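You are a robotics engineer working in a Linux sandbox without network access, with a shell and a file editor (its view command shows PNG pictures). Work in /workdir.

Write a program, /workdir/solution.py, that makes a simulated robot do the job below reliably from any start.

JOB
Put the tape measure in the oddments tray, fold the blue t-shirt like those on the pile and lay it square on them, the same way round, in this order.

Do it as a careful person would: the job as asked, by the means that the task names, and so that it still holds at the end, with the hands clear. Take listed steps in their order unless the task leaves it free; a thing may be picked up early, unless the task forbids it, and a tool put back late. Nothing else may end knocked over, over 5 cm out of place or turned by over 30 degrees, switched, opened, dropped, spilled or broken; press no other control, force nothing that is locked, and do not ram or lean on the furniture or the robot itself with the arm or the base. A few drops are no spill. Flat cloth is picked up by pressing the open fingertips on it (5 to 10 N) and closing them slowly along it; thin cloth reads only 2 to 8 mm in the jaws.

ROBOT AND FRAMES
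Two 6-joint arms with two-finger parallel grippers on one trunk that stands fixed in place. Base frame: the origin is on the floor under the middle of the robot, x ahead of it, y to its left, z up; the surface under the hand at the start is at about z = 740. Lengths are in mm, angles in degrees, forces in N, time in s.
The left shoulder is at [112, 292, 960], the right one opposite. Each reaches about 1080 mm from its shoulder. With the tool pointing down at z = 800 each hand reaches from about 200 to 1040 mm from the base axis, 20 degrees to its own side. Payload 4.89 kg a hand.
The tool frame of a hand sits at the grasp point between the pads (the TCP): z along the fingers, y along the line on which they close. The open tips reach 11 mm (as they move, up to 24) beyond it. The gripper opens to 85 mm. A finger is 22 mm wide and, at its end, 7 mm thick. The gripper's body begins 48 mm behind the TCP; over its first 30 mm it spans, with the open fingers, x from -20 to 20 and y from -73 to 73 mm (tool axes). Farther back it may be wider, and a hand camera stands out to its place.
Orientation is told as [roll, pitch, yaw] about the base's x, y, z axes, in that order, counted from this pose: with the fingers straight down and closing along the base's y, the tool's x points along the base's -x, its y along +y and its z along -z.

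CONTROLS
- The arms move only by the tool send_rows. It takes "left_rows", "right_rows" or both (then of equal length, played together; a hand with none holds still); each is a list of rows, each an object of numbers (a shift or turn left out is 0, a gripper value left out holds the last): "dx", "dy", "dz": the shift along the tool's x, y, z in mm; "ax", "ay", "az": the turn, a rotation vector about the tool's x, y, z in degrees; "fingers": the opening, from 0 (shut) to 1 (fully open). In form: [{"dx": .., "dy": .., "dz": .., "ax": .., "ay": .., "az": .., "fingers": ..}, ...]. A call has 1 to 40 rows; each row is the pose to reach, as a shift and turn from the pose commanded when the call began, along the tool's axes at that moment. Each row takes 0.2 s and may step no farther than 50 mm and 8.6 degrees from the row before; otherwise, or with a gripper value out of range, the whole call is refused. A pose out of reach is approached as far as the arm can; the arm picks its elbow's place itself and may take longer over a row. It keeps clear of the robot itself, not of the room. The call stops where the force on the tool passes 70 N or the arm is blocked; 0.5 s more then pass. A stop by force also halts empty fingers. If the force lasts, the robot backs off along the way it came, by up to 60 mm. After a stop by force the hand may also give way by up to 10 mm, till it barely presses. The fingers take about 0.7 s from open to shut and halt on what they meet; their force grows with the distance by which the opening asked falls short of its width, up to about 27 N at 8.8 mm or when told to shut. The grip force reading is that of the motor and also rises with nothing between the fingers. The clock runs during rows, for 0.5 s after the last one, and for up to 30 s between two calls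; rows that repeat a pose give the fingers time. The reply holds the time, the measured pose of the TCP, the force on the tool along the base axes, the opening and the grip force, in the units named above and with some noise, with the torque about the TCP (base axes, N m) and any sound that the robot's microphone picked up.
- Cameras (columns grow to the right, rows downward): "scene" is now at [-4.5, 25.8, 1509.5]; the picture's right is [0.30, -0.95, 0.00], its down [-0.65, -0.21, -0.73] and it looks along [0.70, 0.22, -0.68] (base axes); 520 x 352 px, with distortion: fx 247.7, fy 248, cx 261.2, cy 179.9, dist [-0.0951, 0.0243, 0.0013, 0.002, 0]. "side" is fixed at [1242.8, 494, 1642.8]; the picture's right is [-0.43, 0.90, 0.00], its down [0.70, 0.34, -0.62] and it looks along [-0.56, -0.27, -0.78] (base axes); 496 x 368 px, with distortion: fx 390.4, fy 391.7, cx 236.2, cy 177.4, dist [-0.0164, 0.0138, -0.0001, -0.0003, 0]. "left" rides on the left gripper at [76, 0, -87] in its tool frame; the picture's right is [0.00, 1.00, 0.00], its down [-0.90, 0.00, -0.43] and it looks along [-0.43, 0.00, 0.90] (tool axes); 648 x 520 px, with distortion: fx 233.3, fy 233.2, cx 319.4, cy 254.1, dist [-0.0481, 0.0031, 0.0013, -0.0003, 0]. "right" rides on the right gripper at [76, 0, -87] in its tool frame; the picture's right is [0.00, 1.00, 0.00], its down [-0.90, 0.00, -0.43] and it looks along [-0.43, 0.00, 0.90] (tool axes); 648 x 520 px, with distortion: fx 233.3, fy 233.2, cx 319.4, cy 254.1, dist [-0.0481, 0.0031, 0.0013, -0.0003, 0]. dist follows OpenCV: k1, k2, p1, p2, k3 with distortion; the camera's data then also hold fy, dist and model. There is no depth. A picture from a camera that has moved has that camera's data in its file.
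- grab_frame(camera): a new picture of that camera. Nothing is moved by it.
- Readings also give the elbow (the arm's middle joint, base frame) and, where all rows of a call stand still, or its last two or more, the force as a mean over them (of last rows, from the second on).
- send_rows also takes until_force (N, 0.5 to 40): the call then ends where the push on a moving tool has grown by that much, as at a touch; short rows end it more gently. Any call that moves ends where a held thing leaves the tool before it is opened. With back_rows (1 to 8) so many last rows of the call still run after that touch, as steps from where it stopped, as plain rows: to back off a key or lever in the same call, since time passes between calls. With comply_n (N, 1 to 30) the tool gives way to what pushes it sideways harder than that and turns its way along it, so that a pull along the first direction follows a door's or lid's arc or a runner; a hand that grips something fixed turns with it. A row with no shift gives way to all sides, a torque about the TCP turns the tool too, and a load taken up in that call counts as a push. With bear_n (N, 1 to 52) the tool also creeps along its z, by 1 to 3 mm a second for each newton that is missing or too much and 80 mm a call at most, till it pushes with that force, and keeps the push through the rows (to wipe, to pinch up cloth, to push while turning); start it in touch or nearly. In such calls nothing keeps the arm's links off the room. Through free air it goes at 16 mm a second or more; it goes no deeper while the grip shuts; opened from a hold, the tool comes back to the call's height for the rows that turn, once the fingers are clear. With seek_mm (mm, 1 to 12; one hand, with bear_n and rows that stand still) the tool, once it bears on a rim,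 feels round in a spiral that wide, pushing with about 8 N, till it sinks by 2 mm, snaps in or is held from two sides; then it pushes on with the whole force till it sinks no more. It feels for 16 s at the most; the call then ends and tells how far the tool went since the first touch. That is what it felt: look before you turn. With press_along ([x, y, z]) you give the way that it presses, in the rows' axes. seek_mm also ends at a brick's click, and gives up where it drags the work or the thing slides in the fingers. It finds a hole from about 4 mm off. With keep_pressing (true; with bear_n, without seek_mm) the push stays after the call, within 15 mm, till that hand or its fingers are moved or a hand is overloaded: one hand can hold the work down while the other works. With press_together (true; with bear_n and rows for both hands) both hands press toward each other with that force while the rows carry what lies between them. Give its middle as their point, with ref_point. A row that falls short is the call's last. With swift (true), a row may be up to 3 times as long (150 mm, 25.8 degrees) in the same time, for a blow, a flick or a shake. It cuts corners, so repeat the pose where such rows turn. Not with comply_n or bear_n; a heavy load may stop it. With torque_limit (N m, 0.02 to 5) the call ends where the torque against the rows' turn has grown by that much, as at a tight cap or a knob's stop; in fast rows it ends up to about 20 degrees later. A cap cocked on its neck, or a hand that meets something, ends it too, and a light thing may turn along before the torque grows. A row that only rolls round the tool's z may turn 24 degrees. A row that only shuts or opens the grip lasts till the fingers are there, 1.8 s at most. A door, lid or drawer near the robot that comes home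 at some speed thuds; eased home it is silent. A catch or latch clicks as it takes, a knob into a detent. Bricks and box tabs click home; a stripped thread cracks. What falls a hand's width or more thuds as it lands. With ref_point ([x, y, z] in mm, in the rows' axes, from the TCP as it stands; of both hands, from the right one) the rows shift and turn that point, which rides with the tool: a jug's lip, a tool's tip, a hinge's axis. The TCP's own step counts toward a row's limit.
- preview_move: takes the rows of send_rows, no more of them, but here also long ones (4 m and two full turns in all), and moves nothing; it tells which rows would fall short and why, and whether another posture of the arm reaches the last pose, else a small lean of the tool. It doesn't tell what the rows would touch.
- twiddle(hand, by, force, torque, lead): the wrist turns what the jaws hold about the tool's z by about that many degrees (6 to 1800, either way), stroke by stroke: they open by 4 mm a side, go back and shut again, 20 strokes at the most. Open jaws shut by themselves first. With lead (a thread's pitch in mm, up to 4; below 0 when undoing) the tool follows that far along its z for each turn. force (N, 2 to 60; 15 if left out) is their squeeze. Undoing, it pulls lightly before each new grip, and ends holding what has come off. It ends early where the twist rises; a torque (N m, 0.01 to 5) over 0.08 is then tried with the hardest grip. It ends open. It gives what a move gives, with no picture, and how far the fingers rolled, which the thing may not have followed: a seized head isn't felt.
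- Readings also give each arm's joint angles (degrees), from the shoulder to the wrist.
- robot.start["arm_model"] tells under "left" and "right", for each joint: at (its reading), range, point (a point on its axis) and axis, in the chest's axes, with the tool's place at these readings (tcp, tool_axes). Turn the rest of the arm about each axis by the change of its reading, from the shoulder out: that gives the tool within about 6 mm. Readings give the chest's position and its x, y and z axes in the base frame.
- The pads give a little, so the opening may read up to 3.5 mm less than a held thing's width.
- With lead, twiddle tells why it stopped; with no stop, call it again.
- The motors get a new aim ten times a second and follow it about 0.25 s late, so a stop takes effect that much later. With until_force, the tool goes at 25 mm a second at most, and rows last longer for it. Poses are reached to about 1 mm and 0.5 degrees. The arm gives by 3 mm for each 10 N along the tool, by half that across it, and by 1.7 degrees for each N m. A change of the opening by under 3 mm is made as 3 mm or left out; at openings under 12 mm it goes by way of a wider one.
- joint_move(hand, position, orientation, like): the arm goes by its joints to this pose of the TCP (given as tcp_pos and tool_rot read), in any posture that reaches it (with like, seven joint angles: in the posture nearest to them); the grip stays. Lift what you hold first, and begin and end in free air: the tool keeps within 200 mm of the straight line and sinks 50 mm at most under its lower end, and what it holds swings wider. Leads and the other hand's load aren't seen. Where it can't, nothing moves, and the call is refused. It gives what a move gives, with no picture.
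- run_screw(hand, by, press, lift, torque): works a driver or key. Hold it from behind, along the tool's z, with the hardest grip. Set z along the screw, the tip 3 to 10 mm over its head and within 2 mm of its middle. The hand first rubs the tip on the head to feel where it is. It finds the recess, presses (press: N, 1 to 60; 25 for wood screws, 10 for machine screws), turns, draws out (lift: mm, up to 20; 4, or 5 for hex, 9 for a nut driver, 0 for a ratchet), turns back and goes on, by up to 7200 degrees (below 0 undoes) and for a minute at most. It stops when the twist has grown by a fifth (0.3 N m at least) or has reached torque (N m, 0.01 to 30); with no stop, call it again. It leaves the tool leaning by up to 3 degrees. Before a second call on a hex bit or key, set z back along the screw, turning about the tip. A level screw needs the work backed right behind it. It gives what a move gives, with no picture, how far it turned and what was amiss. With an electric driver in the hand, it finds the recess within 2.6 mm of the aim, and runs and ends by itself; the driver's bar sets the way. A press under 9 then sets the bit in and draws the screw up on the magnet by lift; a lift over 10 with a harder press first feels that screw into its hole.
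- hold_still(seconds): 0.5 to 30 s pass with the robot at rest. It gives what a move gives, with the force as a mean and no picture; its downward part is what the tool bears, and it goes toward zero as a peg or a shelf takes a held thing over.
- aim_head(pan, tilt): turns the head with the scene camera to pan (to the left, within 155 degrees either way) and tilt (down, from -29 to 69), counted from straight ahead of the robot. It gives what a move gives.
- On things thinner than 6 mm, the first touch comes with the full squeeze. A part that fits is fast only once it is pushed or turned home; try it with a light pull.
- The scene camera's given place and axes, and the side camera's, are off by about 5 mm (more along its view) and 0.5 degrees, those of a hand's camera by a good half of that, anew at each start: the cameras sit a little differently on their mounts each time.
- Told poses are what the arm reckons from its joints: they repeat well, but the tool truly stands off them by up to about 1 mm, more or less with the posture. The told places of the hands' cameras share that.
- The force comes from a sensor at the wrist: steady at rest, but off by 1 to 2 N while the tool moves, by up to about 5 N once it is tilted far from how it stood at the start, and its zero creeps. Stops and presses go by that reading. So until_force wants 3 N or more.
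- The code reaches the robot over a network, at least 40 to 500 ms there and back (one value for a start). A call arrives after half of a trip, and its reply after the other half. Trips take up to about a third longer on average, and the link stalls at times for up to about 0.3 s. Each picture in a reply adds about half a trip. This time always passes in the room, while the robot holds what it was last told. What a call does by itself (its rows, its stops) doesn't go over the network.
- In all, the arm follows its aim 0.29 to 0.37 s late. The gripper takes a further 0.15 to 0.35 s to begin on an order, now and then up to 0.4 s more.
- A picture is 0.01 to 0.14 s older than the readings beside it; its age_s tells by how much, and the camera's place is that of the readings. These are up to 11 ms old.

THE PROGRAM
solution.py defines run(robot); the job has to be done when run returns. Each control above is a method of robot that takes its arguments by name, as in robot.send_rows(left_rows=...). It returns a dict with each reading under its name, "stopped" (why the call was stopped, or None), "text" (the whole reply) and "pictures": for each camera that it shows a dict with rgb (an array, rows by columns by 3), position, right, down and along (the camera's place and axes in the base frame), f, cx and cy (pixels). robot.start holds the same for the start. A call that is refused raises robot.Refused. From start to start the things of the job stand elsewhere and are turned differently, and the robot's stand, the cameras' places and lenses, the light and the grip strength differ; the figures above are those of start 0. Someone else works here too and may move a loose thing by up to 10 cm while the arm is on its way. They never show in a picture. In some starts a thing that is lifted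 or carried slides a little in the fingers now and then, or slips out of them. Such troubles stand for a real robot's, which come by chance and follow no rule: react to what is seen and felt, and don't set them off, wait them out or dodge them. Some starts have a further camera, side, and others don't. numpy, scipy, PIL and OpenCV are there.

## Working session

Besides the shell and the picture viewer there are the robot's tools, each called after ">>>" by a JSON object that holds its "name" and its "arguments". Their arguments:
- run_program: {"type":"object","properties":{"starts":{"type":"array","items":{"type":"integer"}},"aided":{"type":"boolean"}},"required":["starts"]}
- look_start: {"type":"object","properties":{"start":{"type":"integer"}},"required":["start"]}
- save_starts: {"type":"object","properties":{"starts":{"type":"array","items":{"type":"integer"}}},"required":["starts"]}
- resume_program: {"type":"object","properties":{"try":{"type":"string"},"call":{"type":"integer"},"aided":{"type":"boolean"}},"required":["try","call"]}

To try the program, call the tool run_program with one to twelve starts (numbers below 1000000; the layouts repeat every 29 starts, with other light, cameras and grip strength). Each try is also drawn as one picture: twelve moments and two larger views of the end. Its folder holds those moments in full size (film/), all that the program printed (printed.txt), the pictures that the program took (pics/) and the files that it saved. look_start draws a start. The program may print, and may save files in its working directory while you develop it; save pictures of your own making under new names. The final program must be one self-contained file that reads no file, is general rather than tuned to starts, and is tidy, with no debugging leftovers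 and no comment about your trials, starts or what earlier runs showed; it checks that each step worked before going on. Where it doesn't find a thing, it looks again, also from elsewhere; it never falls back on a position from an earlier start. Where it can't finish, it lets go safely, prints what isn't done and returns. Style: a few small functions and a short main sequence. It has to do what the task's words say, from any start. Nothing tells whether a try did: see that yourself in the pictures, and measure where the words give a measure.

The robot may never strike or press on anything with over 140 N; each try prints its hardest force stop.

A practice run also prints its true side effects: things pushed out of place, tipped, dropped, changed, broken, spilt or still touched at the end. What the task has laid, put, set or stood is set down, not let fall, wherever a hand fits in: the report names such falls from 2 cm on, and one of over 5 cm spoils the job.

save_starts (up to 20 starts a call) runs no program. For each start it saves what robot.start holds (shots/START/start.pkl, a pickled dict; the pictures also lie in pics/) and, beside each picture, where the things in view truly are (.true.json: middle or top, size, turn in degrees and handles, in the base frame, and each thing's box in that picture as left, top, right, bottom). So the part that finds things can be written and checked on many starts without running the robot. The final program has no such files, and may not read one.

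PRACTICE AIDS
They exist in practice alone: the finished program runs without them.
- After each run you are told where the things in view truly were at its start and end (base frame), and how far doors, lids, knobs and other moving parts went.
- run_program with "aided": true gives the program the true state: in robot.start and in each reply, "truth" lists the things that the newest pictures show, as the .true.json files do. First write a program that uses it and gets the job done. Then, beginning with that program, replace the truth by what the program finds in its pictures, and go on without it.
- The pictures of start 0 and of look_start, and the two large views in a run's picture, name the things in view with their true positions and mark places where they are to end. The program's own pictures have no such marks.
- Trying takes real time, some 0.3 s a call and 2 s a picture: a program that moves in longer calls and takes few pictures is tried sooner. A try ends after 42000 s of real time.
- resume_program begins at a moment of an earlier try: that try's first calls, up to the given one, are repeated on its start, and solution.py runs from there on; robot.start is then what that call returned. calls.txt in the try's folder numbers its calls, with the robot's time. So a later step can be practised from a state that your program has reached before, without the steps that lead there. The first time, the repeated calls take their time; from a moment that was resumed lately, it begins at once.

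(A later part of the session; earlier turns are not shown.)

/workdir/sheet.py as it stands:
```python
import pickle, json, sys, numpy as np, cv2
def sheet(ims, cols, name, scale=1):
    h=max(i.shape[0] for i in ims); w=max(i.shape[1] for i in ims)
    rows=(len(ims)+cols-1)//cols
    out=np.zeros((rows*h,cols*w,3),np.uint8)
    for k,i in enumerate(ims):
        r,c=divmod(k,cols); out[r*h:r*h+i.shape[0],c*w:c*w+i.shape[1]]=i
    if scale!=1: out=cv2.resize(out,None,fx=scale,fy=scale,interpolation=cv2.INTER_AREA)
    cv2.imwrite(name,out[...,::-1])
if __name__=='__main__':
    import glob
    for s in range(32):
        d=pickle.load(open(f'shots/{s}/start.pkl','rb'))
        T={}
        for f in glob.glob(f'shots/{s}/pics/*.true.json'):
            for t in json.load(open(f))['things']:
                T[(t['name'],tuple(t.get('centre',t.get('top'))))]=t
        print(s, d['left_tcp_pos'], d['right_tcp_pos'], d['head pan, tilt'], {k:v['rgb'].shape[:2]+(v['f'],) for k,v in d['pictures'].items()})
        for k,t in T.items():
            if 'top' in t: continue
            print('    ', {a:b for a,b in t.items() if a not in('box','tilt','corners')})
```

View /workdir/v/side.png

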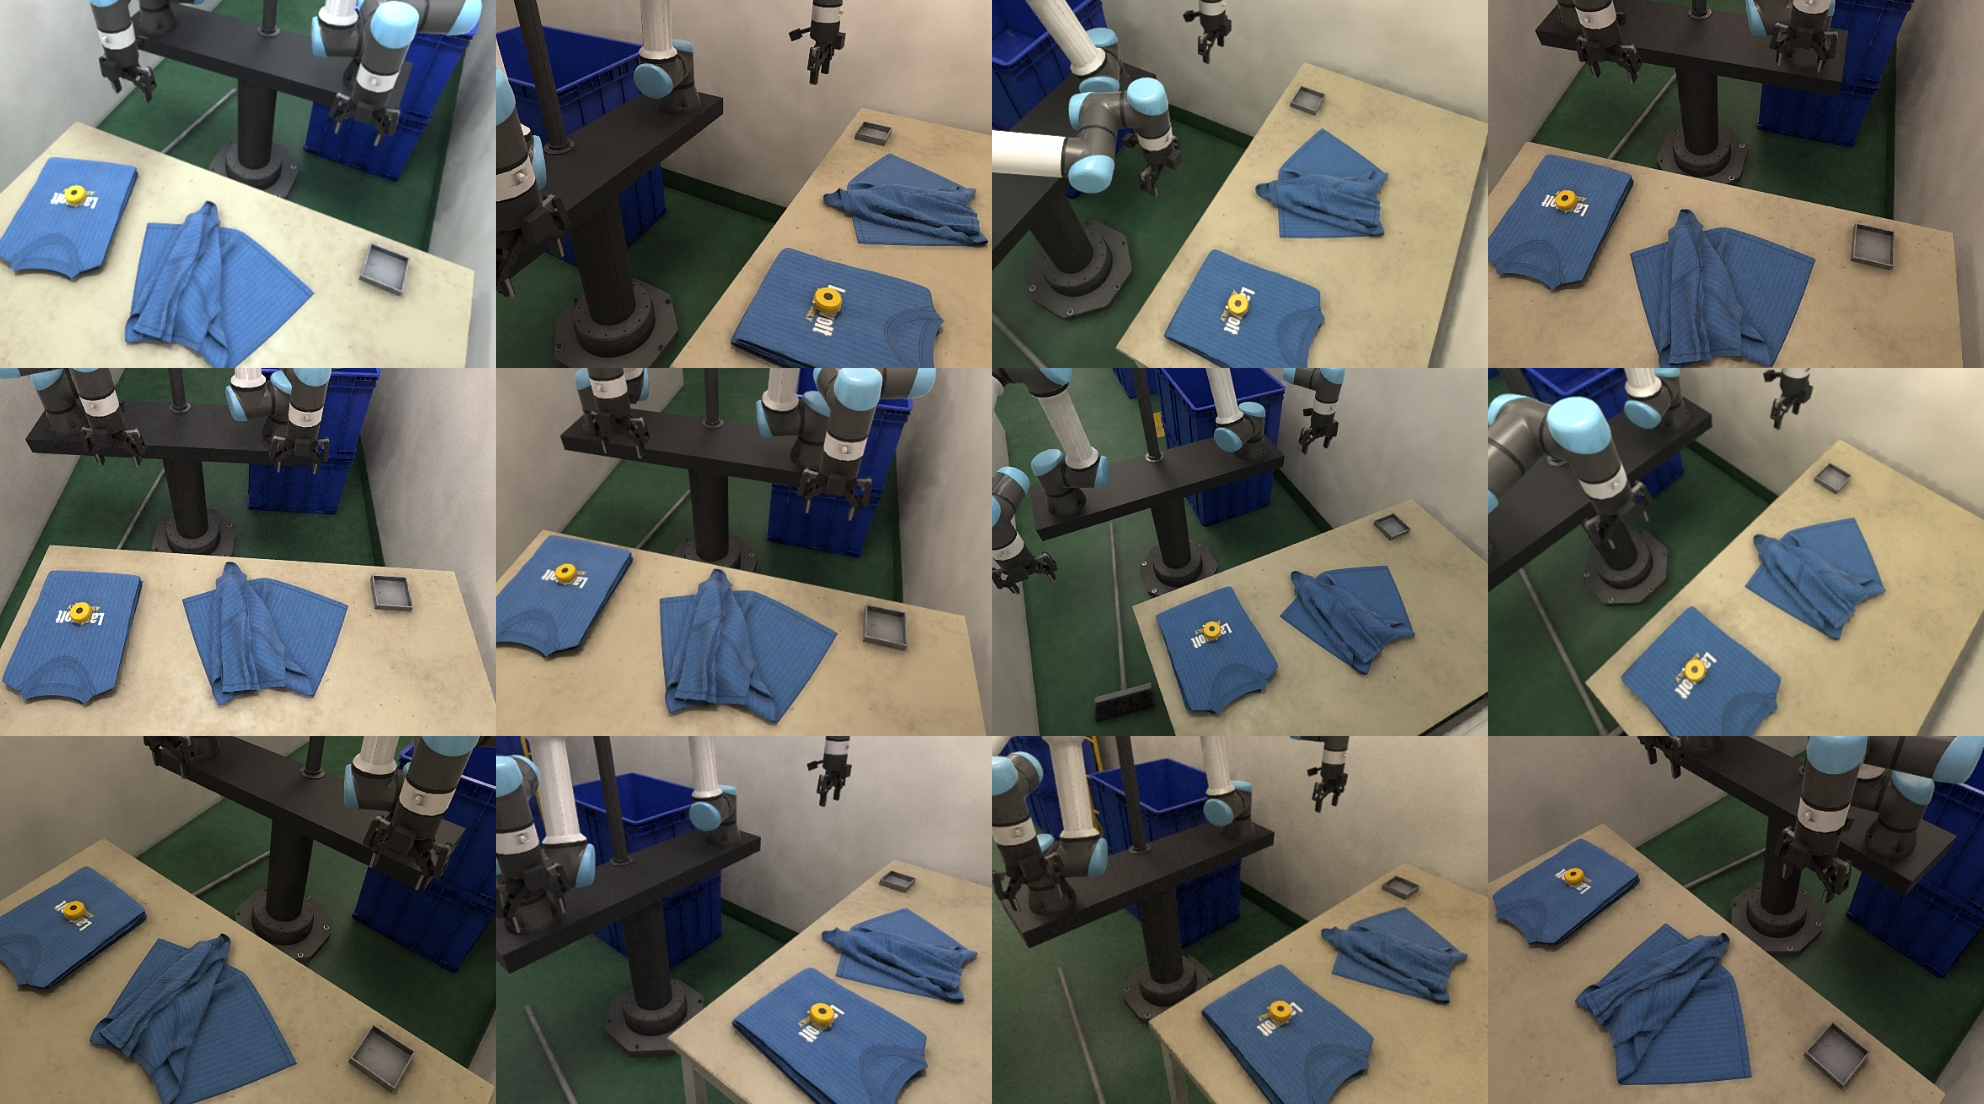

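View /workdir/v/scene.png

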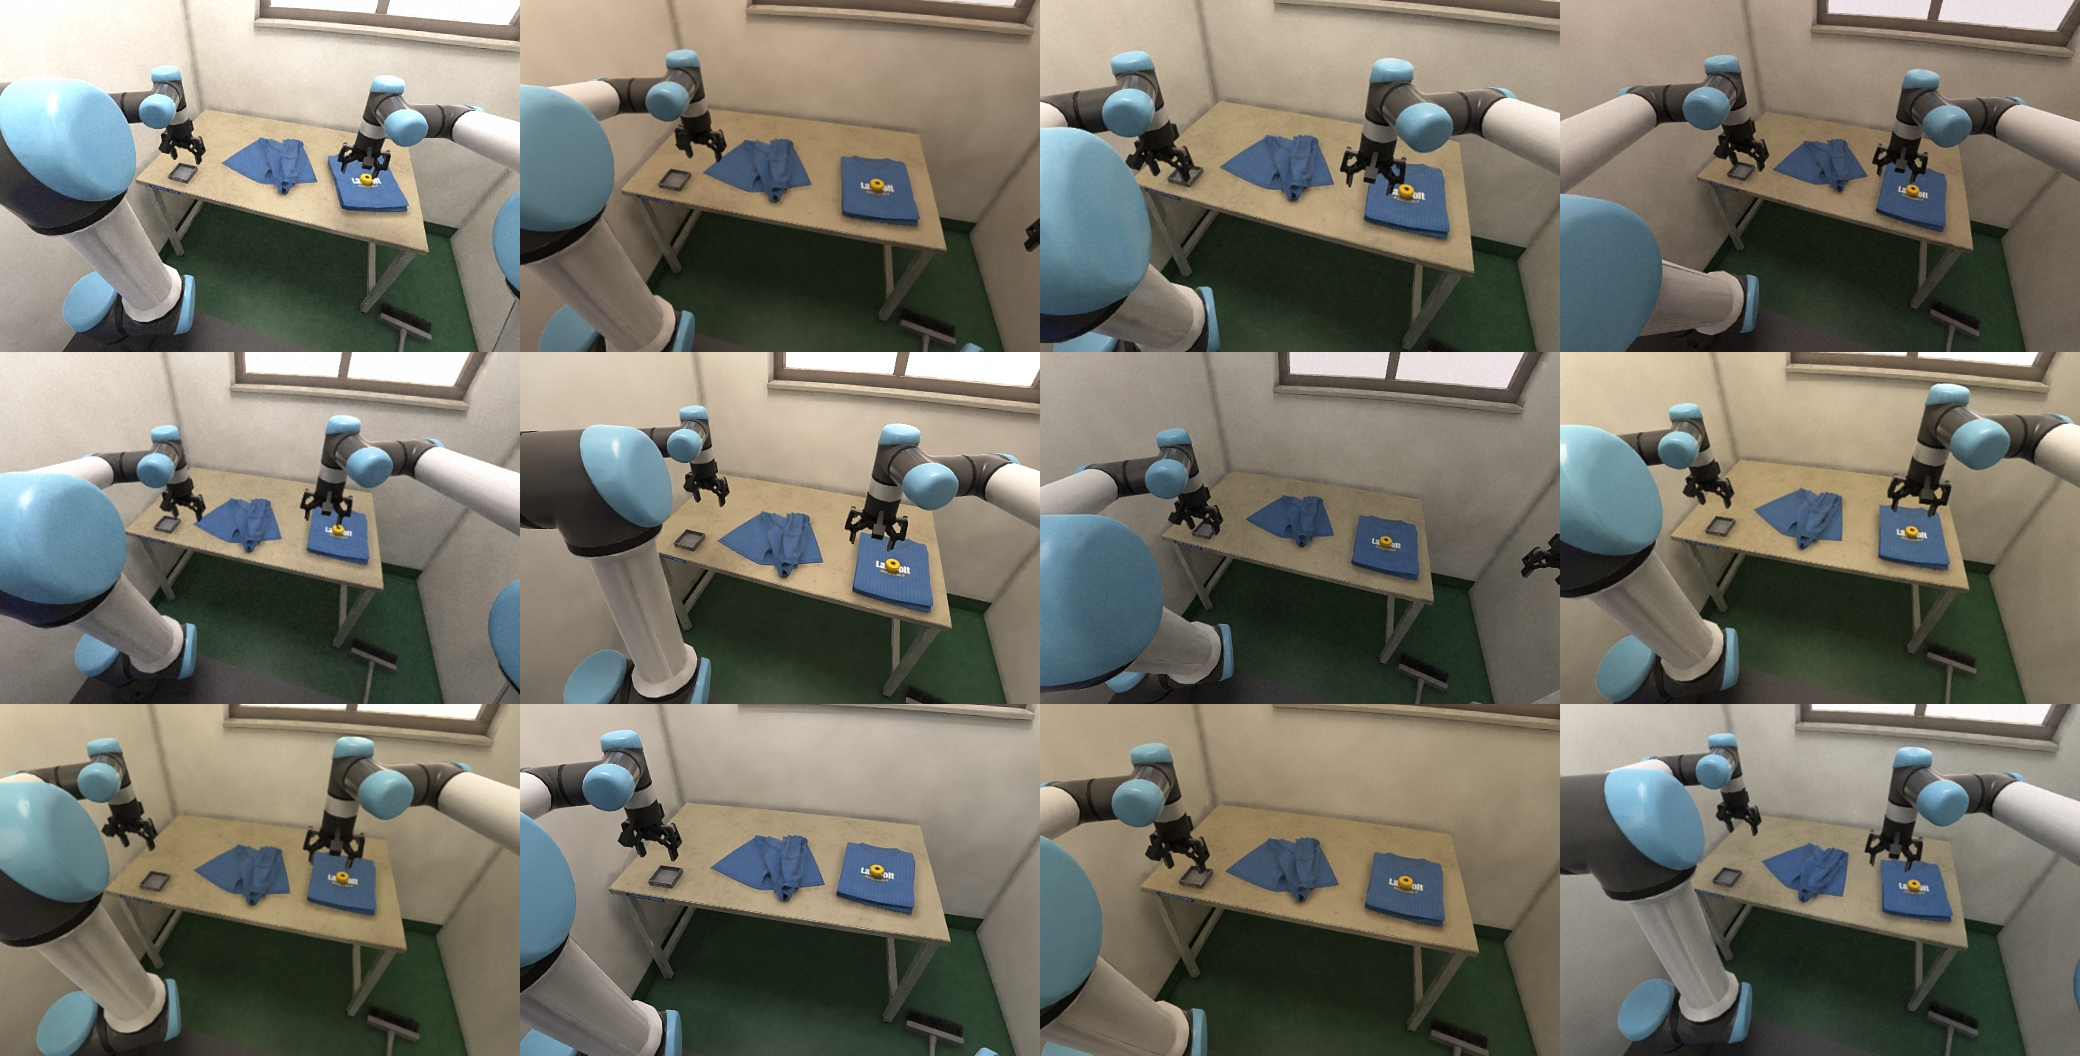

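View /workdir/v/right.png

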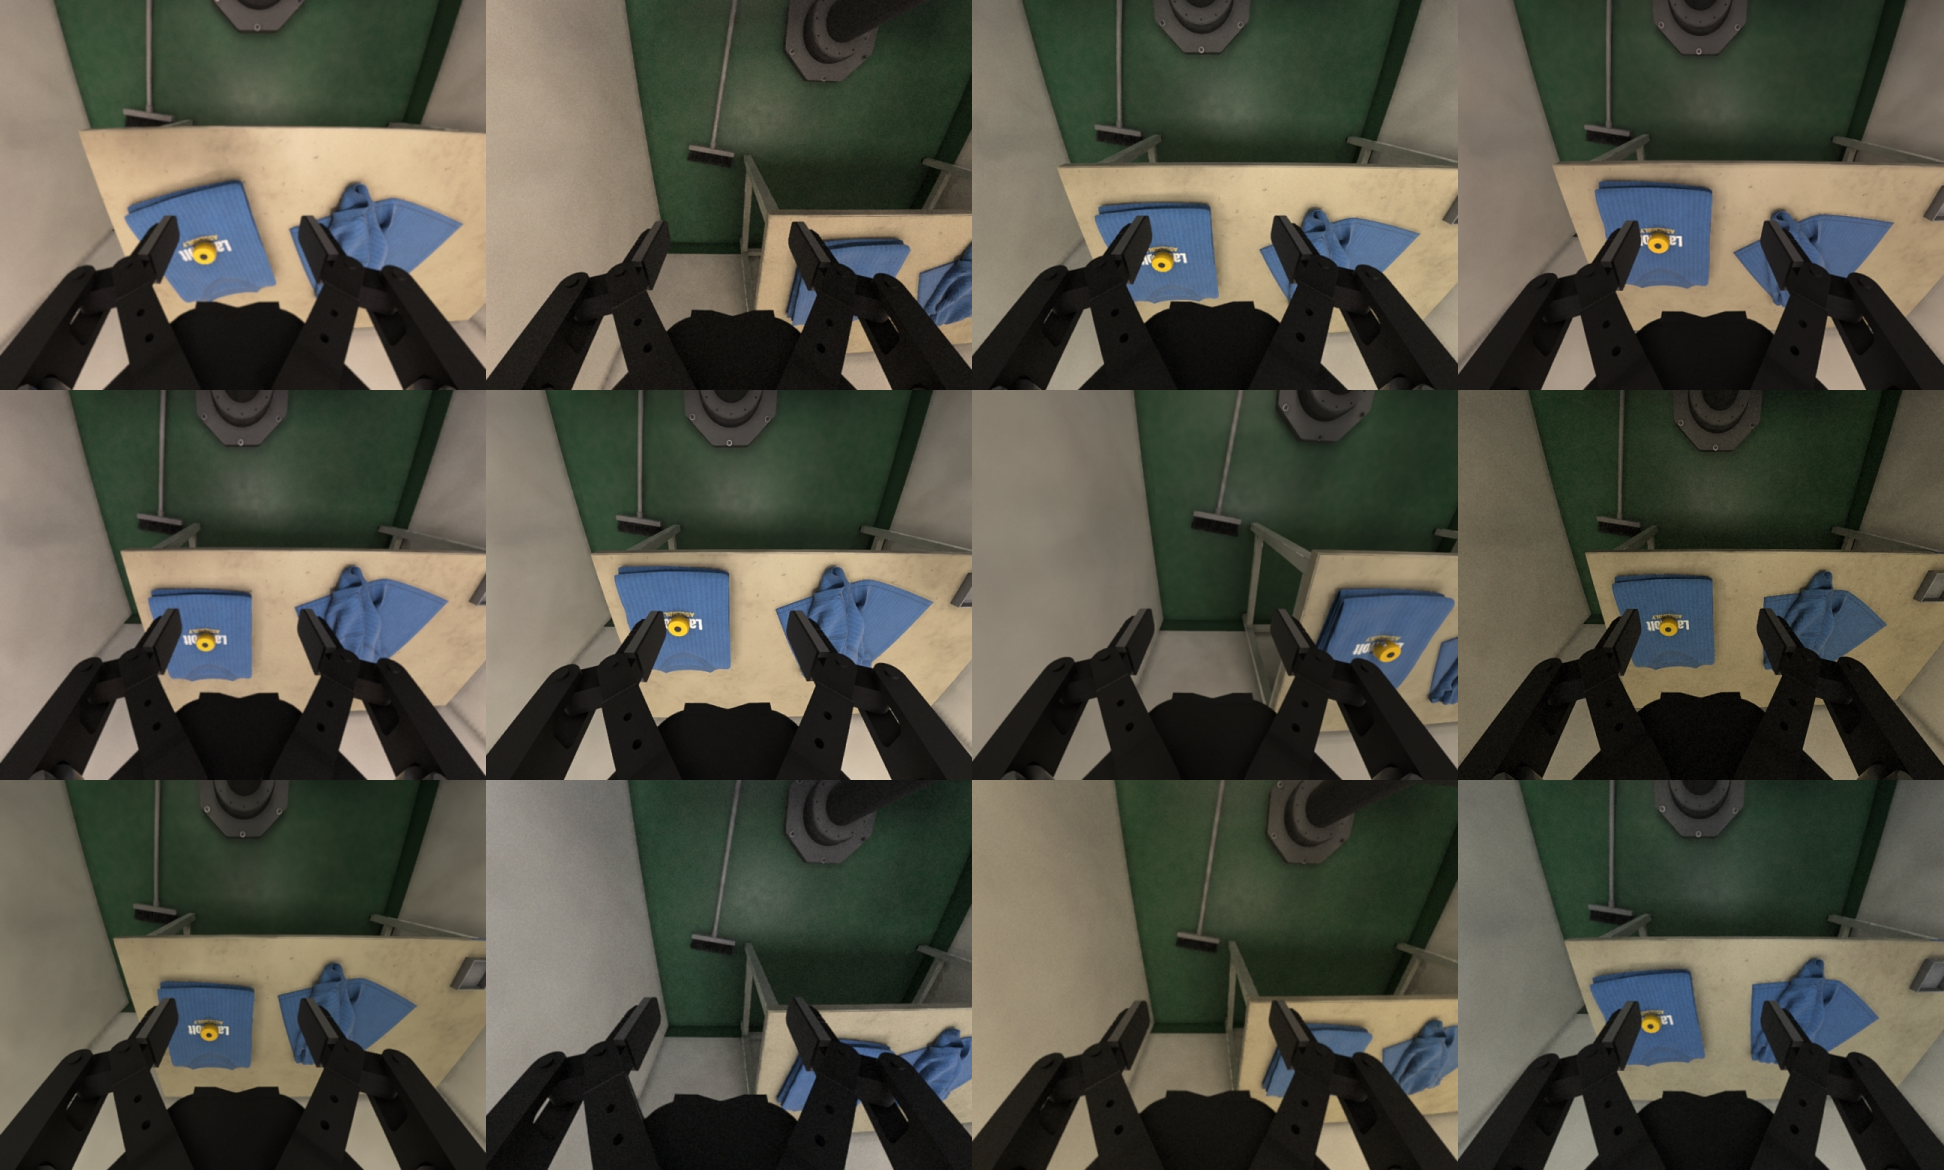

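```bash
cd /workdir; cat > lib.py <<'E'
import numpy as np, cv2, pickle
from scipy.spatial.transform import Rotation as Rot, Slerp
HANDS=('left','right')
DOWN=np.diag([-1.,1.,-1.])
BASE={'left':np.array([60.,420.,960.]),'right':np.array([60.,-420.,960.])}
def unit(v):
    v=np.asarray(v,float); return v/np.linalg.norm(v)
def heading(deg):
    return np.array([np.cos(np.radians(deg)),np.sin(np.radians(deg)),0.])
def tool(yaw=0.,lean=0.,toward=None):
    """yaw about vertical; fingers lean by `lean` deg toward the heading `toward`"""
    toward=yaw if toward is None else toward
    return Rot.from_rotvec(-heading(toward+90)*np.radians(lean)).as_matrix()@Rot.from_euler('z',yaw,degrees=True).as_matrix()@DOWN
def project(pic,P):
    P=np.asarray(P,float); d=P-pic['position']
    z=d@pic['along']; zz=np.maximum(z,1e-3); x=d@pic['right']/zz; y=d@pic['down']/zz
    k1,k2,p1,p2,k3=pic['dist']; r=x*x+y*y; g=1+r*(k1+r*(k2+r*k3))
    u=pic['f']*(x*g+2*p1*x*y+p2*(r+2*x*x))+pic['cx']; v=pic['fy']*(y*g+p1*(r+2*y*y)+2*p2*x*y)+pic['cy']
    bad=(z<1)|(r>5)
    return np.stack([np.where(bad,-1e4,u),np.where(bad,-1e4,v)],-1)
def rays(pic,uv):
    K=np.array([[pic['f'],0,pic['cx']],[0,pic['fy'],pic['cy']],[0,0,1]])
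    n=cv2.undistortPointsIter(np.asarray(uv,float).reshape(-1,1,2),K,np.asarray(pic['dist'],float),None,None,(3,30,1e-8)).reshape(-1,2)
    return n[:,:1]*pic['right']+n[:,1:]*pic['down']+pic['along']
def on_plane(pic,uv,z):
    r=rays(pic,uv); return pic['position']+r*((z-pic['position'][2])/r[:,2:])
def topview(pic,z=742,x=(450,1400),y=(-450,950),mm=1.5):
    xs=np.arange(x[1],x[0],-mm); ys=np.arange(y[1],y[0],-mm)
    X,Y=np.meshgrid(xs,ys,indexing='ij')
    uv=project(pic,np.stack([X,Y,np.full_like(X,z)],-1)).astype(np.float32)
    return cv2.remap(pic['rgb'],uv[...,0],uv[...,1],cv2.INTER_CUBIC)
def grid(im,x=(450,1400),y=(-450,950),mm=1.5,step=100):
    im=im.copy()
    for X in range(-(-x[0]//step)*step,x[1],step):
        r=int((x[1]-X)/mm); cv2.putText(im,str(X),(2,r+4),0,.4,(255,0,0),1)
        for Y in range(-(-y[0]//step)*step,y[1],step):
            c=int((y[1]-Y)/mm); cv2.drawMarker(im,(c,r),(255,0,0),0,5)
    for Y in range(-(-y[0]//step)*step,y[1],step):
        cv2.putText(im,str(Y),(int((y[1]-Y)/mm)-12,im.shape[0]-4),0,.4,(255,0,0),1)
    return im
class Rig:
    def __init__(s,robot):
        s.robot=robot; s.last=robot.start; s.n=0
        s.grip={h:(1. if robot.start[h+'_finger_gap']>80 else 0. if robot.start[h+'_finger_gap']<12 else robot.start[h+'_finger_gap']/85) for h in HANDS}
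    def pos(s,h): return np.array(s.last[h+'_tcp_pos'],float)
    def rot(s,h): return Rot.from_euler('xyz',s.last[h+'_tool_rot'],degrees=True).as_matrix()@DOWN
    def gap(s,h): return s.last[h+'_finger_gap']
    def show(s,tag=''):
        r=s.last
        print(tag,'t=%.1f'%r['t'],r['stopped'],' | '.join('%s %s %s F%s gap %s g%s'%(h[0],r[h+'_tcp_pos'],r[h+'_tool_rot'],r[h+'_force'],r[h+'_finger_gap'],r[h+'_grasp_force']) for h in HANDS),flush=True)
    def send(s,paths,**kw):
        """paths: hand -> list of (p,R,fingers)"""
        n=len(next(iter(paths.values())))
        ref={h:(s.pos(h),s.rot(h)) for h in paths}
        for a in range(0,n,40):
            rows={}
            for h,path in paths.items():
                p0,R0=ref[h]; out=[]
                for p,R,f in path[a:a+40]:
                    d=R0.T@(np.asarray(p,float)-p0); w=np.degrees(Rot.from_matrix(R0.T@R).as_rotvec())
                    row=dict(zip(('dx','dy','dz','ax','ay','az'),map(float,[*d,*w])))
                    if f is not None: row['fingers']=float(f); s.grip[h]=f
                    out.append(row)
                rows[h+'_rows']=out; ref[h]=(np.asarray(p,float),R)
            s.last=s.robot.send_rows(**rows,**kw)
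            if s.last['stopped']: break
        return s.last
    def go(s,step=40.,turn=7.5,hold=0,opts={},**goals):
        """goals: hand -> (p,R[,fingers]) or list of them (same length for both)"""
        goals={h:(g if isinstance(g,list) else [g]) for h,g in goals.items()}
        cur={h:(s.pos(h),s.rot(h)) for h in goals}; paths={h:[] for h in goals}
        for k in range(len(next(iter(goals.values())))):
            seg={}
            for h,g in goals.items():
                p,R,*f=g[k]; p=cur[h][0] if p is None else np.asarray(p,float); R=cur[h][1] if R is None else R
                seg[h]=(p,R,f[0] if f else None,Rot.from_matrix(cur[h][1].T@R).as_rotvec())
            n=max(1,*[int(np.ceil(max(np.linalg.norm(seg[h][0]-cur[h][0])/step,np.degrees(np.linalg.norm(seg[h][3]))/turn))) for h in goals])
            for h,(p,R,f,w) in seg.items():
                for i in range(1,n+1):
                    paths[h].append((cur[h][0]+(p-cur[h][0])*i/n,cur[h][1]@Rot.from_rotvec(w*i/n).as_matrix(),f))
                cur[h]=(p,R)
        for h in goals: paths[h]+=[paths[h][-1]]*hold
        return s.send(paths,**opts)
    def look(s,cam,name=None):
        r=s.robot.grab_frame(camera=cam); pic=r['pictures'][cam]
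        s.truth=r.get('truth')
        if name: pickle.dump(dict(pic,truth=s.truth),open(name+'.pkl','wb'))
        return pic
def thing(truth,name):
    return next(t for t in truth if t['name']==name and 'centre' in t)
E
cat > body.py <<'E'
def run(robot):
    import time
    g=Rig(robot); T=robot.start['truth']
    sh=thing(T,'blue works t-shirt'); print(sh)
    r=g.go(left=([800,330,1250],tool(0,45)),right=([820,-170,1250],tool(0,45))); g.show('view'); print(r['text']); print(r.keys(), r['pictures'].keys())
    g.look('left','a_left'); g.look('right','a_right')
    g.go(left=([800,250,1000],tool(0,40)),right=([820,-170,1000],tool(0,40))); g.show('view')
    g.look('left','b_left'); g.look('right','b_right')
    c=np.array(sh['own_corners'])
    A,B=c[0],c[1]
    pa=A+[5,-35,0]; pb=B+[28,25,0]
    Ra,Rb=tool(0),tool(0)
    g.go(left=(pa+[0,0,50],Ra,.5),right=(pb+[0,0,50],Rb,.5)); g.show('above')
    for h,p,R in (('left',pa,Ra),('right',pb,Rb)):
        r=g.go(step=5,opts=dict(until_force=5),**{h:(p+[0,0,5],R)}); g.show('touch'); print(r['text'][:200])
        g.look(h,'t_'+h)
        r=robot.send_rows(**{h+'_rows':[dict(fingers=float(f)) for f in list(np.linspace(.5,0,10))+[0,0,0]]},bear_n=7); g.last=r; g.show('pinch'); print(r['text'][:200])
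        g.look(h,'p_'+h)
    g.go(left=(pa+[0,0,150],Ra),right=(pb+[0,0,150],Rb)); g.show('lift')
    g.look('side','c_side'); print(g.truth)
    g.go(step=30,left=([750,450,1350],tool(0,60)),right=([750,-20,1350],tool(0,60))); g.show('lift')
    g.look('side','d_side'); g.look('scene','d_scene'); print(g.truth)
    g.go(step=30,left=([650,350,1560],tool(0,90)),right=([650,-120,1560],tool(0,90))); g.show('lift')
    g.look('side','e_side'); g.look('scene','e_scene'); print(g.truth)
E
cat lib.py body.py > solution.py
```

```text
(no output)
```

>>> {"name": "run_program", "arguments": {"starts": [0], "aided": true}}

```text
start 0: the program ran to its end; ended at 34 s after 23 calls; force stops 0; side effects: shirt is still touched; picture: runs/003_start0/film.png
truly, at the start (base frame, mm): tape measure middle [867.0, -169.0, 790.0], turned -124.0 degrees; oddments tray top [700.0, 640.0, 744.0], turned -90.0 degrees; blue works t-shirt middle [940.0, 234.0, 759.0], its own corners (two of the hem, then the upper outer ends) [[830.0, 503.0, 742.0], [837.0, 32.0, 742.0], [1053.0, 230.0, 775.0], [1056.0, 219.0, 769.0]], the middle of its top edge [709.0, 161.0, 757.0], 34% lying open; oddments tray middle [700.0, 640.0, 752.0], turned -90.0 degrees; folded works t-shirt middle [907.0, -162.0, 769.0], turned -72.0 degrees; folded works t-shirt middle [911.0, -169.0, 749.0], turned -75.0 degrees
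truly, at the end (base frame, mm): tape measure middle [867.0, -169.0, 790.0], turned -124.0 degrees; oddments tray top [700.0, 640.0, 744.0], turned -90.0 degrees; blue works t-shirt middle [688.0, 145.0, 1238.0], its own corners (two of the hem, then the upper outer ends) [[682.0, 360.0, 1551.0], [671.0, -130.0, 1539.0], [682.0, -109.0, 1006.0], [685.0, 403.0, 1085.0]], the middle of its top edge [685.0, 167.0, 928.0], 9% lying open
4.0, 54.0, 22.0], 'yaw': -124.0, 'tilt': 0, 'foot_top_z': [779.0, 801.0]}, {'name': 'oddments tray', 'top': [700.0, 640.0, 744.0], 'size': [88.0, 88.0], 'yaw': -90.0}, {'name': 'blue works t-shirt', 'centre': [937.0, 231.0, 760.0], 'corners': [[1075.0, 392.0, 746.0], [827.0, 479.0, 761.0], [712.0, 148.0, 762.0], [909.0, 59.0, 746.0]], 'top_z': 804.0, 'own_corners': [[827.0, 479.0, 761.0], [845.0, 38.0, 761.0], [1050.0, 228.0, 775.0], [1053.0, 216.0, 769.0]], 'lies_open': 0.33, 'neck': [710.0, 158.0, 758.0]}, {'name': 'folded works t-shirt', 'centre': [907.0, -162.0, 769.0], 'size': [286.0, 372.0, 20.0], 'yaw': -72.0, 'tilt': 0, 'foot_top_z': [760.0, 779.0]}, {'name': 'oddments tray', 'centre': [700.0, 640.0, 752.0], 'size': [100.0, 100.0, 25.0], 'yaw': -90.0, 'tilt': 0, 'foot_top_z': [740.0, 765.0]}, {'name': 'folded works t-shirt', 'centre': [911.0, -169.0, 749.0], 'size': [286.0, 372.0, 20.0], 'yaw': -75.0, 'tilt': 0, 'foot_top_z': [736.0, 762.0]}]
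lift t=30.2 None l [748.9, 449.9, 1350.1] [-0.5, -60.2, 0.6] F[-1.2, -5.0, 0.9] gap 4.4 g27.0 | r [750.9, -19.5, 1351.8] [0.2, -59.8, -0.1] F[-1.1, 5.6, -3.1] gap 2.3 g26.6
[{'name': 'tape measure', 'centre': [867.0, -169.0, 790.0], 'size': [54.0, 54.0, 22.0], 'yaw': -124.0, 'tilt': 0, 'foot_top_z': [779.0, 801.0]}, {'name': 'oddments tray', 'top': [700.0, 640.0, 744.0], 'size': [88.0, 88.0], 'yaw': -90.0}, {'name': 'blue works t-shirt', 'centre': [788.0, 240.0, 1016.0], 'corners': [[825.0, -16.0, 784.0], [838.0, 499.0, 865.0], [784.0, 520.0, 867.0], [748.0, -21.0, 797.0]], 'top_z': 1362.0, 'own_corners': [[771.0, 462.0, 1327.0], [759.0, -30.0, 1324.0], [775.0, -21.0, 785.0], [801.0, 500.0, 859.0]], 'lies_open': 0.14, 'neck': [839.0, 247.0, 742.0]}]
lift t=33.6 None l [649.3, 349.8, 1560.0] [27.5, -89.8, -27.8] F[-0.4, -4.7, 2.2] gap 4.4 g26.6 | r [649.7, -119.8, 1559.4] [-95.8, -89.8, 95.8] F[-2.0, 5.9, -4.0] gap 2.3 g27.1
[{'name': 'tape measure', 'centre': [867.0, -169.0, 790.0], 'size': [54.0, 54.0, 22.0], 'yaw': -124.0, 'tilt': 0, 'foot_top_z': [779.0, 801.0]}, {'name': 'oddments tray', 'top': [700.0, 640.0, 744.0], 'size': [88.0, 88.0], 'yaw': -90.0}, {'name': 'blue works t-shirt', 'centre': [686.0, 145.0, 1238.0], 'corners': [[730.0, 407.0, 1089.0], [661.0, 410.0, 1091.0], [663.0, -122.0, 1533.0], [727.0, -114.0, 1005.0]], 'top_z': 1585.0, 'own_corners': [[682.0, 360.0, 1551.0], [671.0, -130.0, 1539.0], [676.0, -111.0, 1006.0], [685.0, 398.0, 1085.0]], 'lies_open': 0.09, 'neck': [681.0, 168.0, 928.0]}]
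```

```bash
cd /workdir; ls runs/003_start0 runs/003_start0/*/; cat runs/003_start0/calls.txt; grep -v "^\[{" runs/003_start0/printed.txt | cut -c1-250
```

```text
runs/003_start0:
a_left.pkl
a_right.pkl
b_left.pkl
b_right.pkl
c_side.pkl
calls.txt
d_scene.pkl
d_side.pkl
e_scene.pkl
e_side.pkl
film
film.png
p_left.pkl
p_right.pkl
pics
printed.txt
solution.py
t_left.pkl
t_right.pkl

runs/003_start0/film/:
00_0s.png
01_6s.png
02_6s.png
03_11s.png
04_17s.png
05_24s.png
06_24s.png
07_30s.png
08_31s.png
09_34s.png
10_34s.png
11_34s.png

runs/003_start0/pics/:
000_left.json
000_left.png
000_right.json
000_right.png
000_scene.json
000_scene.png
000_side.json
000_side.png
002_left.json
002_left.png
003_right.json
003_right.png
006_left.json
006_left.png
007_right.json
007_right.png
011_left.json
011_left.png
014_left.json
014_left.png
016_right.json
016_right.png
019_right.json
019_right.png
021_side.json
021_side.png
024_side.json
024_side.png
025_scene.json
025_scene.png
027_side.json
027_side.png
028_scene.json
028_scene.png
1 2.9 s send_rows
2 3.1 s grab_frame
3 3.4 s grab_frame
4 5.7 s send_rows
5 5.8 s grab_frame
6 6.1 s grab_frame
7 9.0 s send_rows
8 11.4 s send_rows
9 11.6 s grab_frame
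10 16.9 s send_rows
11 17.0 s grab_frame
12 19.1 s send_rows
13 19.3 s grab_frame
14 23.6 s send_rows
15 23.8 s grab_frame
16 25.0 s send_rows
17 25.1 s grab_frame
18 30.2 s send_rows
19 30.3 s grab_frame
20 30.6 s grab_frame
21 33.6 s send_rows
22 33.8 s grab_frame
23 34.0 s grab_frame
{'name': 'blue works t-shirt', 'centre': [940.0, 234.0, 759.0], 'corners': [[1083.0, 390.0, 744.0], [830.0, 503.0, 742.0], [713.0, 151.0, 762.0], [952.0, 81.0, 741.0]], 'top_z': 804.0, 'own_corners': [[830.0, 503.0, 742.0], [837.0, 32.0, 742.0], [105
view t=2.9 None l [800.4, 329.9, 1250.2] [0.2, -44.9, 0.0] F[-0.6, -0.4, 1.5] gap 85.3 g0.0 | r [820.0, -170.3, 1250.0] [0.1, -44.7, 0.1] F[-1.0, 1.1, -1.7] gap 85.3 g0.2
t: 2.9
left_tcp_pos: [800.4, 329.9, 1250.2]
left_tool_rot: [0.2, -44.9, 0.0]
left_force: [-0.6, -0.4, 1.5]
left_ft_torque: [0.1, 0.07, -0.01]
left_finger_gap: 85.3
left_grasp_force: 0.0
left_joint angles: [-4.4, 13.4, 0.0, 79.9, 138.2, 87.1, -3.1]
left_elbow: [159.1, 420.1, 1373.1]
right_tcp_pos: [820.0, -170.3, 1250.0]
right_tool_rot: [0.1, -44.7, 0.1]
right_force: [-1.0, 1.1, -1.7]
right_ft_torque: [-0.06, -0.31, -0.09]
right_finger_gap: 85.3
right_grasp_force: 0.2
right_joint angles: [10.8, 22.5, 0.0, 67.6, 134.2, 97.4, 7.6]
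right_elbow: [218.1, -383.0, 1353.1]
left joints allow a turn about the tool's z of: [170.0, -170.0]
right joints allow a turn about the tool's z of: [160.0, -180.0]
chest position: [0.0, -0.1, 960.1]
chest axes: [[1.0, -0.0001, -0.0001], [0.0001, 1.0, 0.0], [0.0001, 0.0, 1.0]]
head pan, tilt: [17.6, 43.0]
dict_keys(['stopped', 'text', 't', 'left_tcp_pos', 'left_tool_rot', 'left_force', 'left_ft_torque', 'left_finger_gap', 'left_grasp_force', 'left_joint angles', 'left_elbow', 'right_tcp_pos', 'right_tool_rot', 'right_force', 'right_ft_torque', 'right_
view t=5.7 None l [800.0, 249.5, 999.8] [-0.4, -40.2, 0.4] F[0.0, -0.5, 2.3] gap 85.3 g0.1 | r [820.8, -169.9, 1000.3] [0.0, -40.6, -0.1] F[-0.4, 1.6, -1.3] gap 85.3 g0.0
above t=9.0 None l [835.1, 468.8, 792.3] [0.2, 0.0, -0.3] F[0.3, -1.0, 0.0] gap 42.8 g0.0 | r [861.8, 47.7, 799.4] [0.0, -1.5, -0.1] F[0.1, 0.2, -0.6] gap 43.3 g0.0
touch t=11.4 stopped in row 9 (left hand): the force on the tool changed by as much as was asked; the commanded pose now lies on the row's line, as far along as the tool got l [836.0, 467.9, 765.0] [0.2, 0.0, -0.3] F[0.3, -0.7, 2.2] gap 43.3 g0.1 | r
t: 11.4
left_tcp_pos: [836.0, 467.9, 765.0]
left_tool_rot: [0.2, 0.0, -0.3]
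left_force: [0.3, -0.7, 2.2]
left_ft_torque: [0.09, 0.07, 0.0]
left_finger_gap: 43.3
left_grasp_force: 0.1
left_joint angles
pinch t=16.9 None l [836.0, 468.0, 766.8] [0.1, 0.1, -0.1] F[-0.1, -2.8, 8.8] gap 4.4 g26.7 | r [861.6, 47.6, 799.6] [0.0, -1.5, -0.1] F[0.3, 0.0, -0.4] gap 43.3 g0.2
t: 16.9
left_tcp_pos: [836.0, 468.0, 766.8]
left_tool_rot: [0.1, 0.1, -0.1]
left_force: [-0.1, -2.8, 8.8]
left_mean force: [0.04, -1.52, 7.04]
left_ft_torque: [0.13, 0.08, -0.02]
left_finger_gap: 4.4

touch t=19.1 None l [836.0, 468.0, 766.8] [0.0, 0.1, -0.1] F[-0.6, -3.0, 9.1] gap 4.4 g26.8 | r [861.2, 50.2, 775.9] [0.4, -1.2, -0.1] F[-0.3, 0.3, -0.2] gap 43.3 g0.1
t: 19.1
left_tcp_pos: [836.0, 468.0, 766.8]
left_tool_rot: [0.0, 0.1, -0.1]
left_force: [-0.6, -3.0, 9.1]
left_ft_torque: [0.15, 0.06, -0.01]
left_finger_gap: 4.4
left_grasp_force: 26.8
left_joint ang
pinch t=23.6 None l [835.9, 468.1, 766.9] [0.0, 0.1, -0.1] F[0.1, -3.2, 8.1] gap 4.4 g26.7 | r [861.6, 51.0, 766.0] [0.4, -1.3, 0.0] F[-1.4, 1.3, 6.4] gap 2.3 g26.4
t: 23.6
left_tcp_pos: [835.9, 468.1, 766.9]
left_tool_rot: [0.0, 0.1, -0.1]
left_force: [0.1, -3.2, 8.1]
left_mean force: [0.09, -2.94, 8.23]
left_ft_torque: [0.19, 0.05, -0.02]
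left_finger_gap: 4.4
l
lift t=25.0 None l [835.2, 467.7, 794.6] [0.1, 0.2, -0.1] F[-0.4, -1.7, 0.5] gap 4.4 g27.0 | r [860.8, 51.0, 782.3] [0.2, -1.3, -0.1] F[-0.2, 0.4, 0.4] gap 2.3 g26.6
lift t=30.2 None l [748.9, 449.9, 1350.1] [-0.5, -60.2, 0.6] F[-1.2, -5.0, 0.9] gap 4.4 g27.0 | r [750.9, -19.5, 1351.8] [0.2, -59.8, -0.1] F[-1.1, 5.6, -3.1] gap 2.3 g26.6
lift t=33.6 None l [649.3, 349.8, 1560.0] [27.5, -89.8, -27.8] F[-0.4, -4.7, 2.2] gap 4.4 g26.6 | r [649.7, -119.8, 1559.4] [-95.8, -89.8, 95.8] F[-2.0, 5.9, -4.0] gap 2.3 g27.1
```

View /workdir/runs/003_start0/film.png

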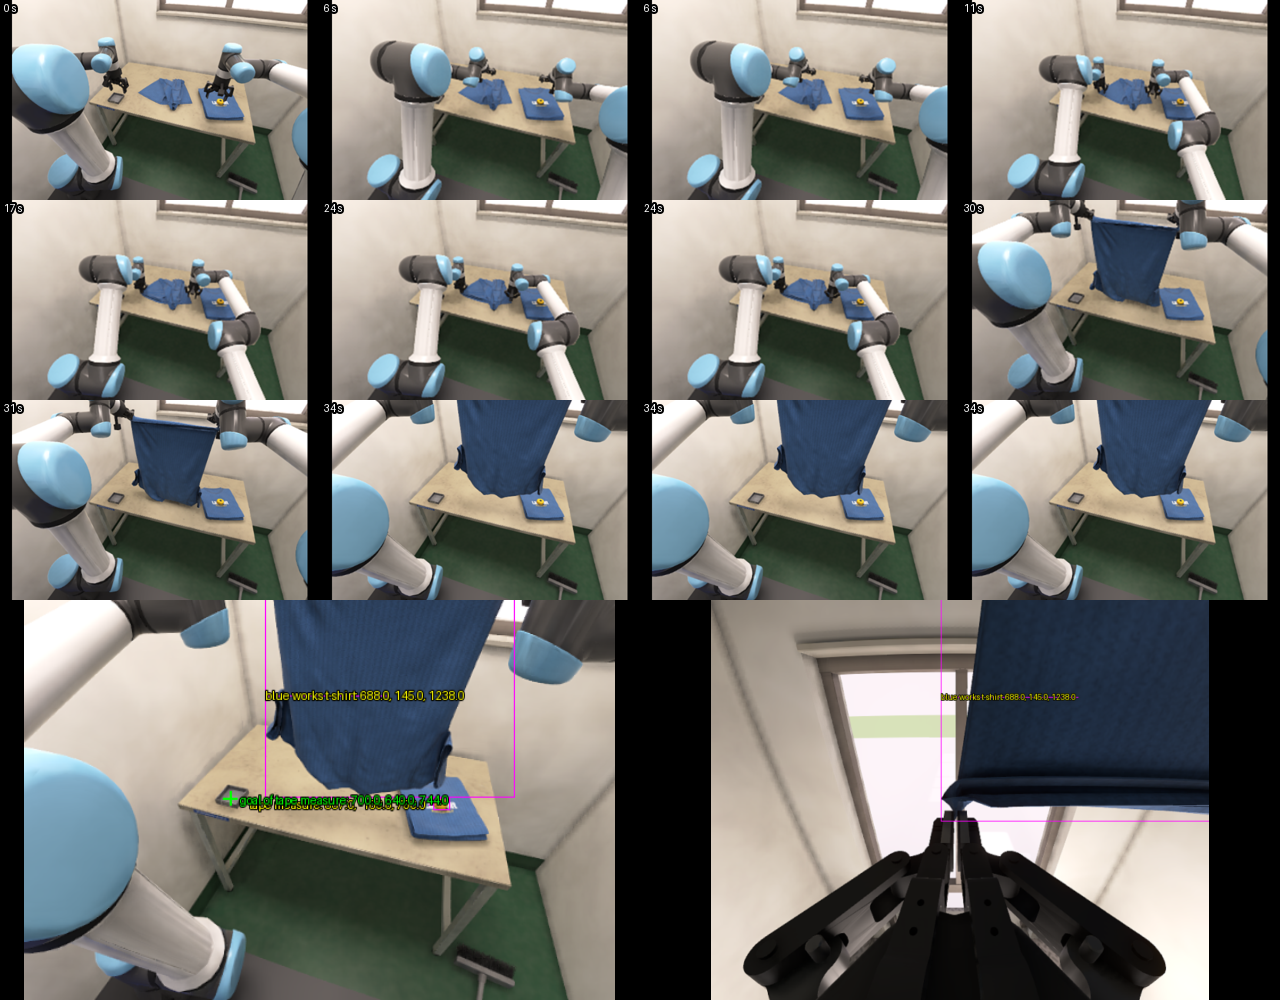

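```bash
cd /workdir; ls -la --time-style=full-iso runs/003_start0 | head -30; which gcc g++ cc clang rustc; pip list 2>/dev/null | head -40; python3 -c "
from sheet import *
from lib import *
L=lambda n: pickle.load(open(f'runs/003_start0/{n}.pkl','rb'))
sheet([L(n)['rgb'] for n in ['a_left','a_right','b_left','b_right','t_left','p_left','t_right','p_right','e_side']],3,'v/a.png')
a=topview(L('a_left'),x=(600,1150),y=(-50,560),mm=.7); b=topview(L('a_right'),779,x=(600,1150),y=(-450,160),mm=.7)
sheet([grid(a,x=(600,1150),y=(-50,560),mm=.7),grid(b,x=(600,1150),y=(-450,160),mm=.7)],2,'v/b.png')
"
```

```text
total 11748
drwxr-xr-x 4 agent agent    4096 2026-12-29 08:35:01.215178916 +0000 .
drwxr-xr-x 3 agent agent    4096 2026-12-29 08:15:23.859231789 +0000 ..
-rw-r--r-- 1 agent agent 1012193 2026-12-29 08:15:35.695231258 +0000 a_left.pkl
-rw-r--r-- 1 agent agent 1012193 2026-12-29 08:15:37.834679050 +0000 a_right.pkl
-rw-r--r-- 1 agent agent 1012461 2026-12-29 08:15:48.234906479 +0000 b_left.pkl
-rw-r--r-- 1 agent agent 1012461 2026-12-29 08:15:50.408831320 +0000 b_right.pkl
-rw-r--r-- 1 agent agent  549292 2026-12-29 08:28:52.025520180 +0000 c_side.pkl
-rw-r--r-- 1 agent agent     457 1970-01-01 00:00:00.000000000 +0000 calls.txt
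-rw-r--r-- 1 agent agent  550433 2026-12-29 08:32:13.025447385 +0000 d_scene.pkl
-rw-r--r-- 1 agent agent  548897 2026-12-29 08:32:04.524820206 +0000 d_side.pkl
-rw-r--r-- 1 agent agent  550433 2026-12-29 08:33:37.155755335 +0000 e_scene.pkl
-rw-r--r-- 1 agent agent  548897 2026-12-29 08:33:30.600885503 +0000 e_side.pkl
drwxr-xr-x 2 agent agent    4096 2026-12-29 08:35:01.203178916 +0000 film
-rw-r--r-- 1 agent agent 1100493 1970-01-01 00:00:00.000000000 +0000 film.png
-rw-r--r-- 1 agent agent 1012588 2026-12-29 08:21:31.387215284 +0000 p_left.pkl
-rw-r--r-- 1 agent agent 1012588 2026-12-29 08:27:50.931198239 +0000 p_right.pkl
drwxr-xr-x 2 agent agent    4096 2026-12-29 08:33:37.144703550 +0000 pics
-rw-r--r-- 1 agent agent    6564 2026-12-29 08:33:37.155755335 +0000 printed.txt
-rw-r--r-- 1 agent agent    6681 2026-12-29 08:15:23.867413933 +0000 solution.py
-rw-r--r-- 1 agent agent 1012588 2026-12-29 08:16:58.407227543 +0000 t_left.pkl
-rw-r--r-- 1 agent agent 1012588 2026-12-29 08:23:42.548313542 +0000 t_right.pklwhich: no gcc in (/usr/local/sbin:/usr/local/bin:/usr/sbin:/usr/bin:/sbin:/bin)
which: no g++ in (/usr/local/sbin:/usr/local/bin:/usr/sbin:/usr/bin:/sbin:/bin)
which: no cc in (/usr/local/sbin:/usr/local/bin:/usr/sbin:/usr/bin:/sbin:/bin)
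which: no clang in (/usr/local/sbin:/usr/local/bin:/usr/sbin:/usr/bin:/sbin:/bin)
which: no rustc in (/usr/local/sbin:/usr/local/bin:/usr/sbin:/usr/bin:/sbin:/bin)
```

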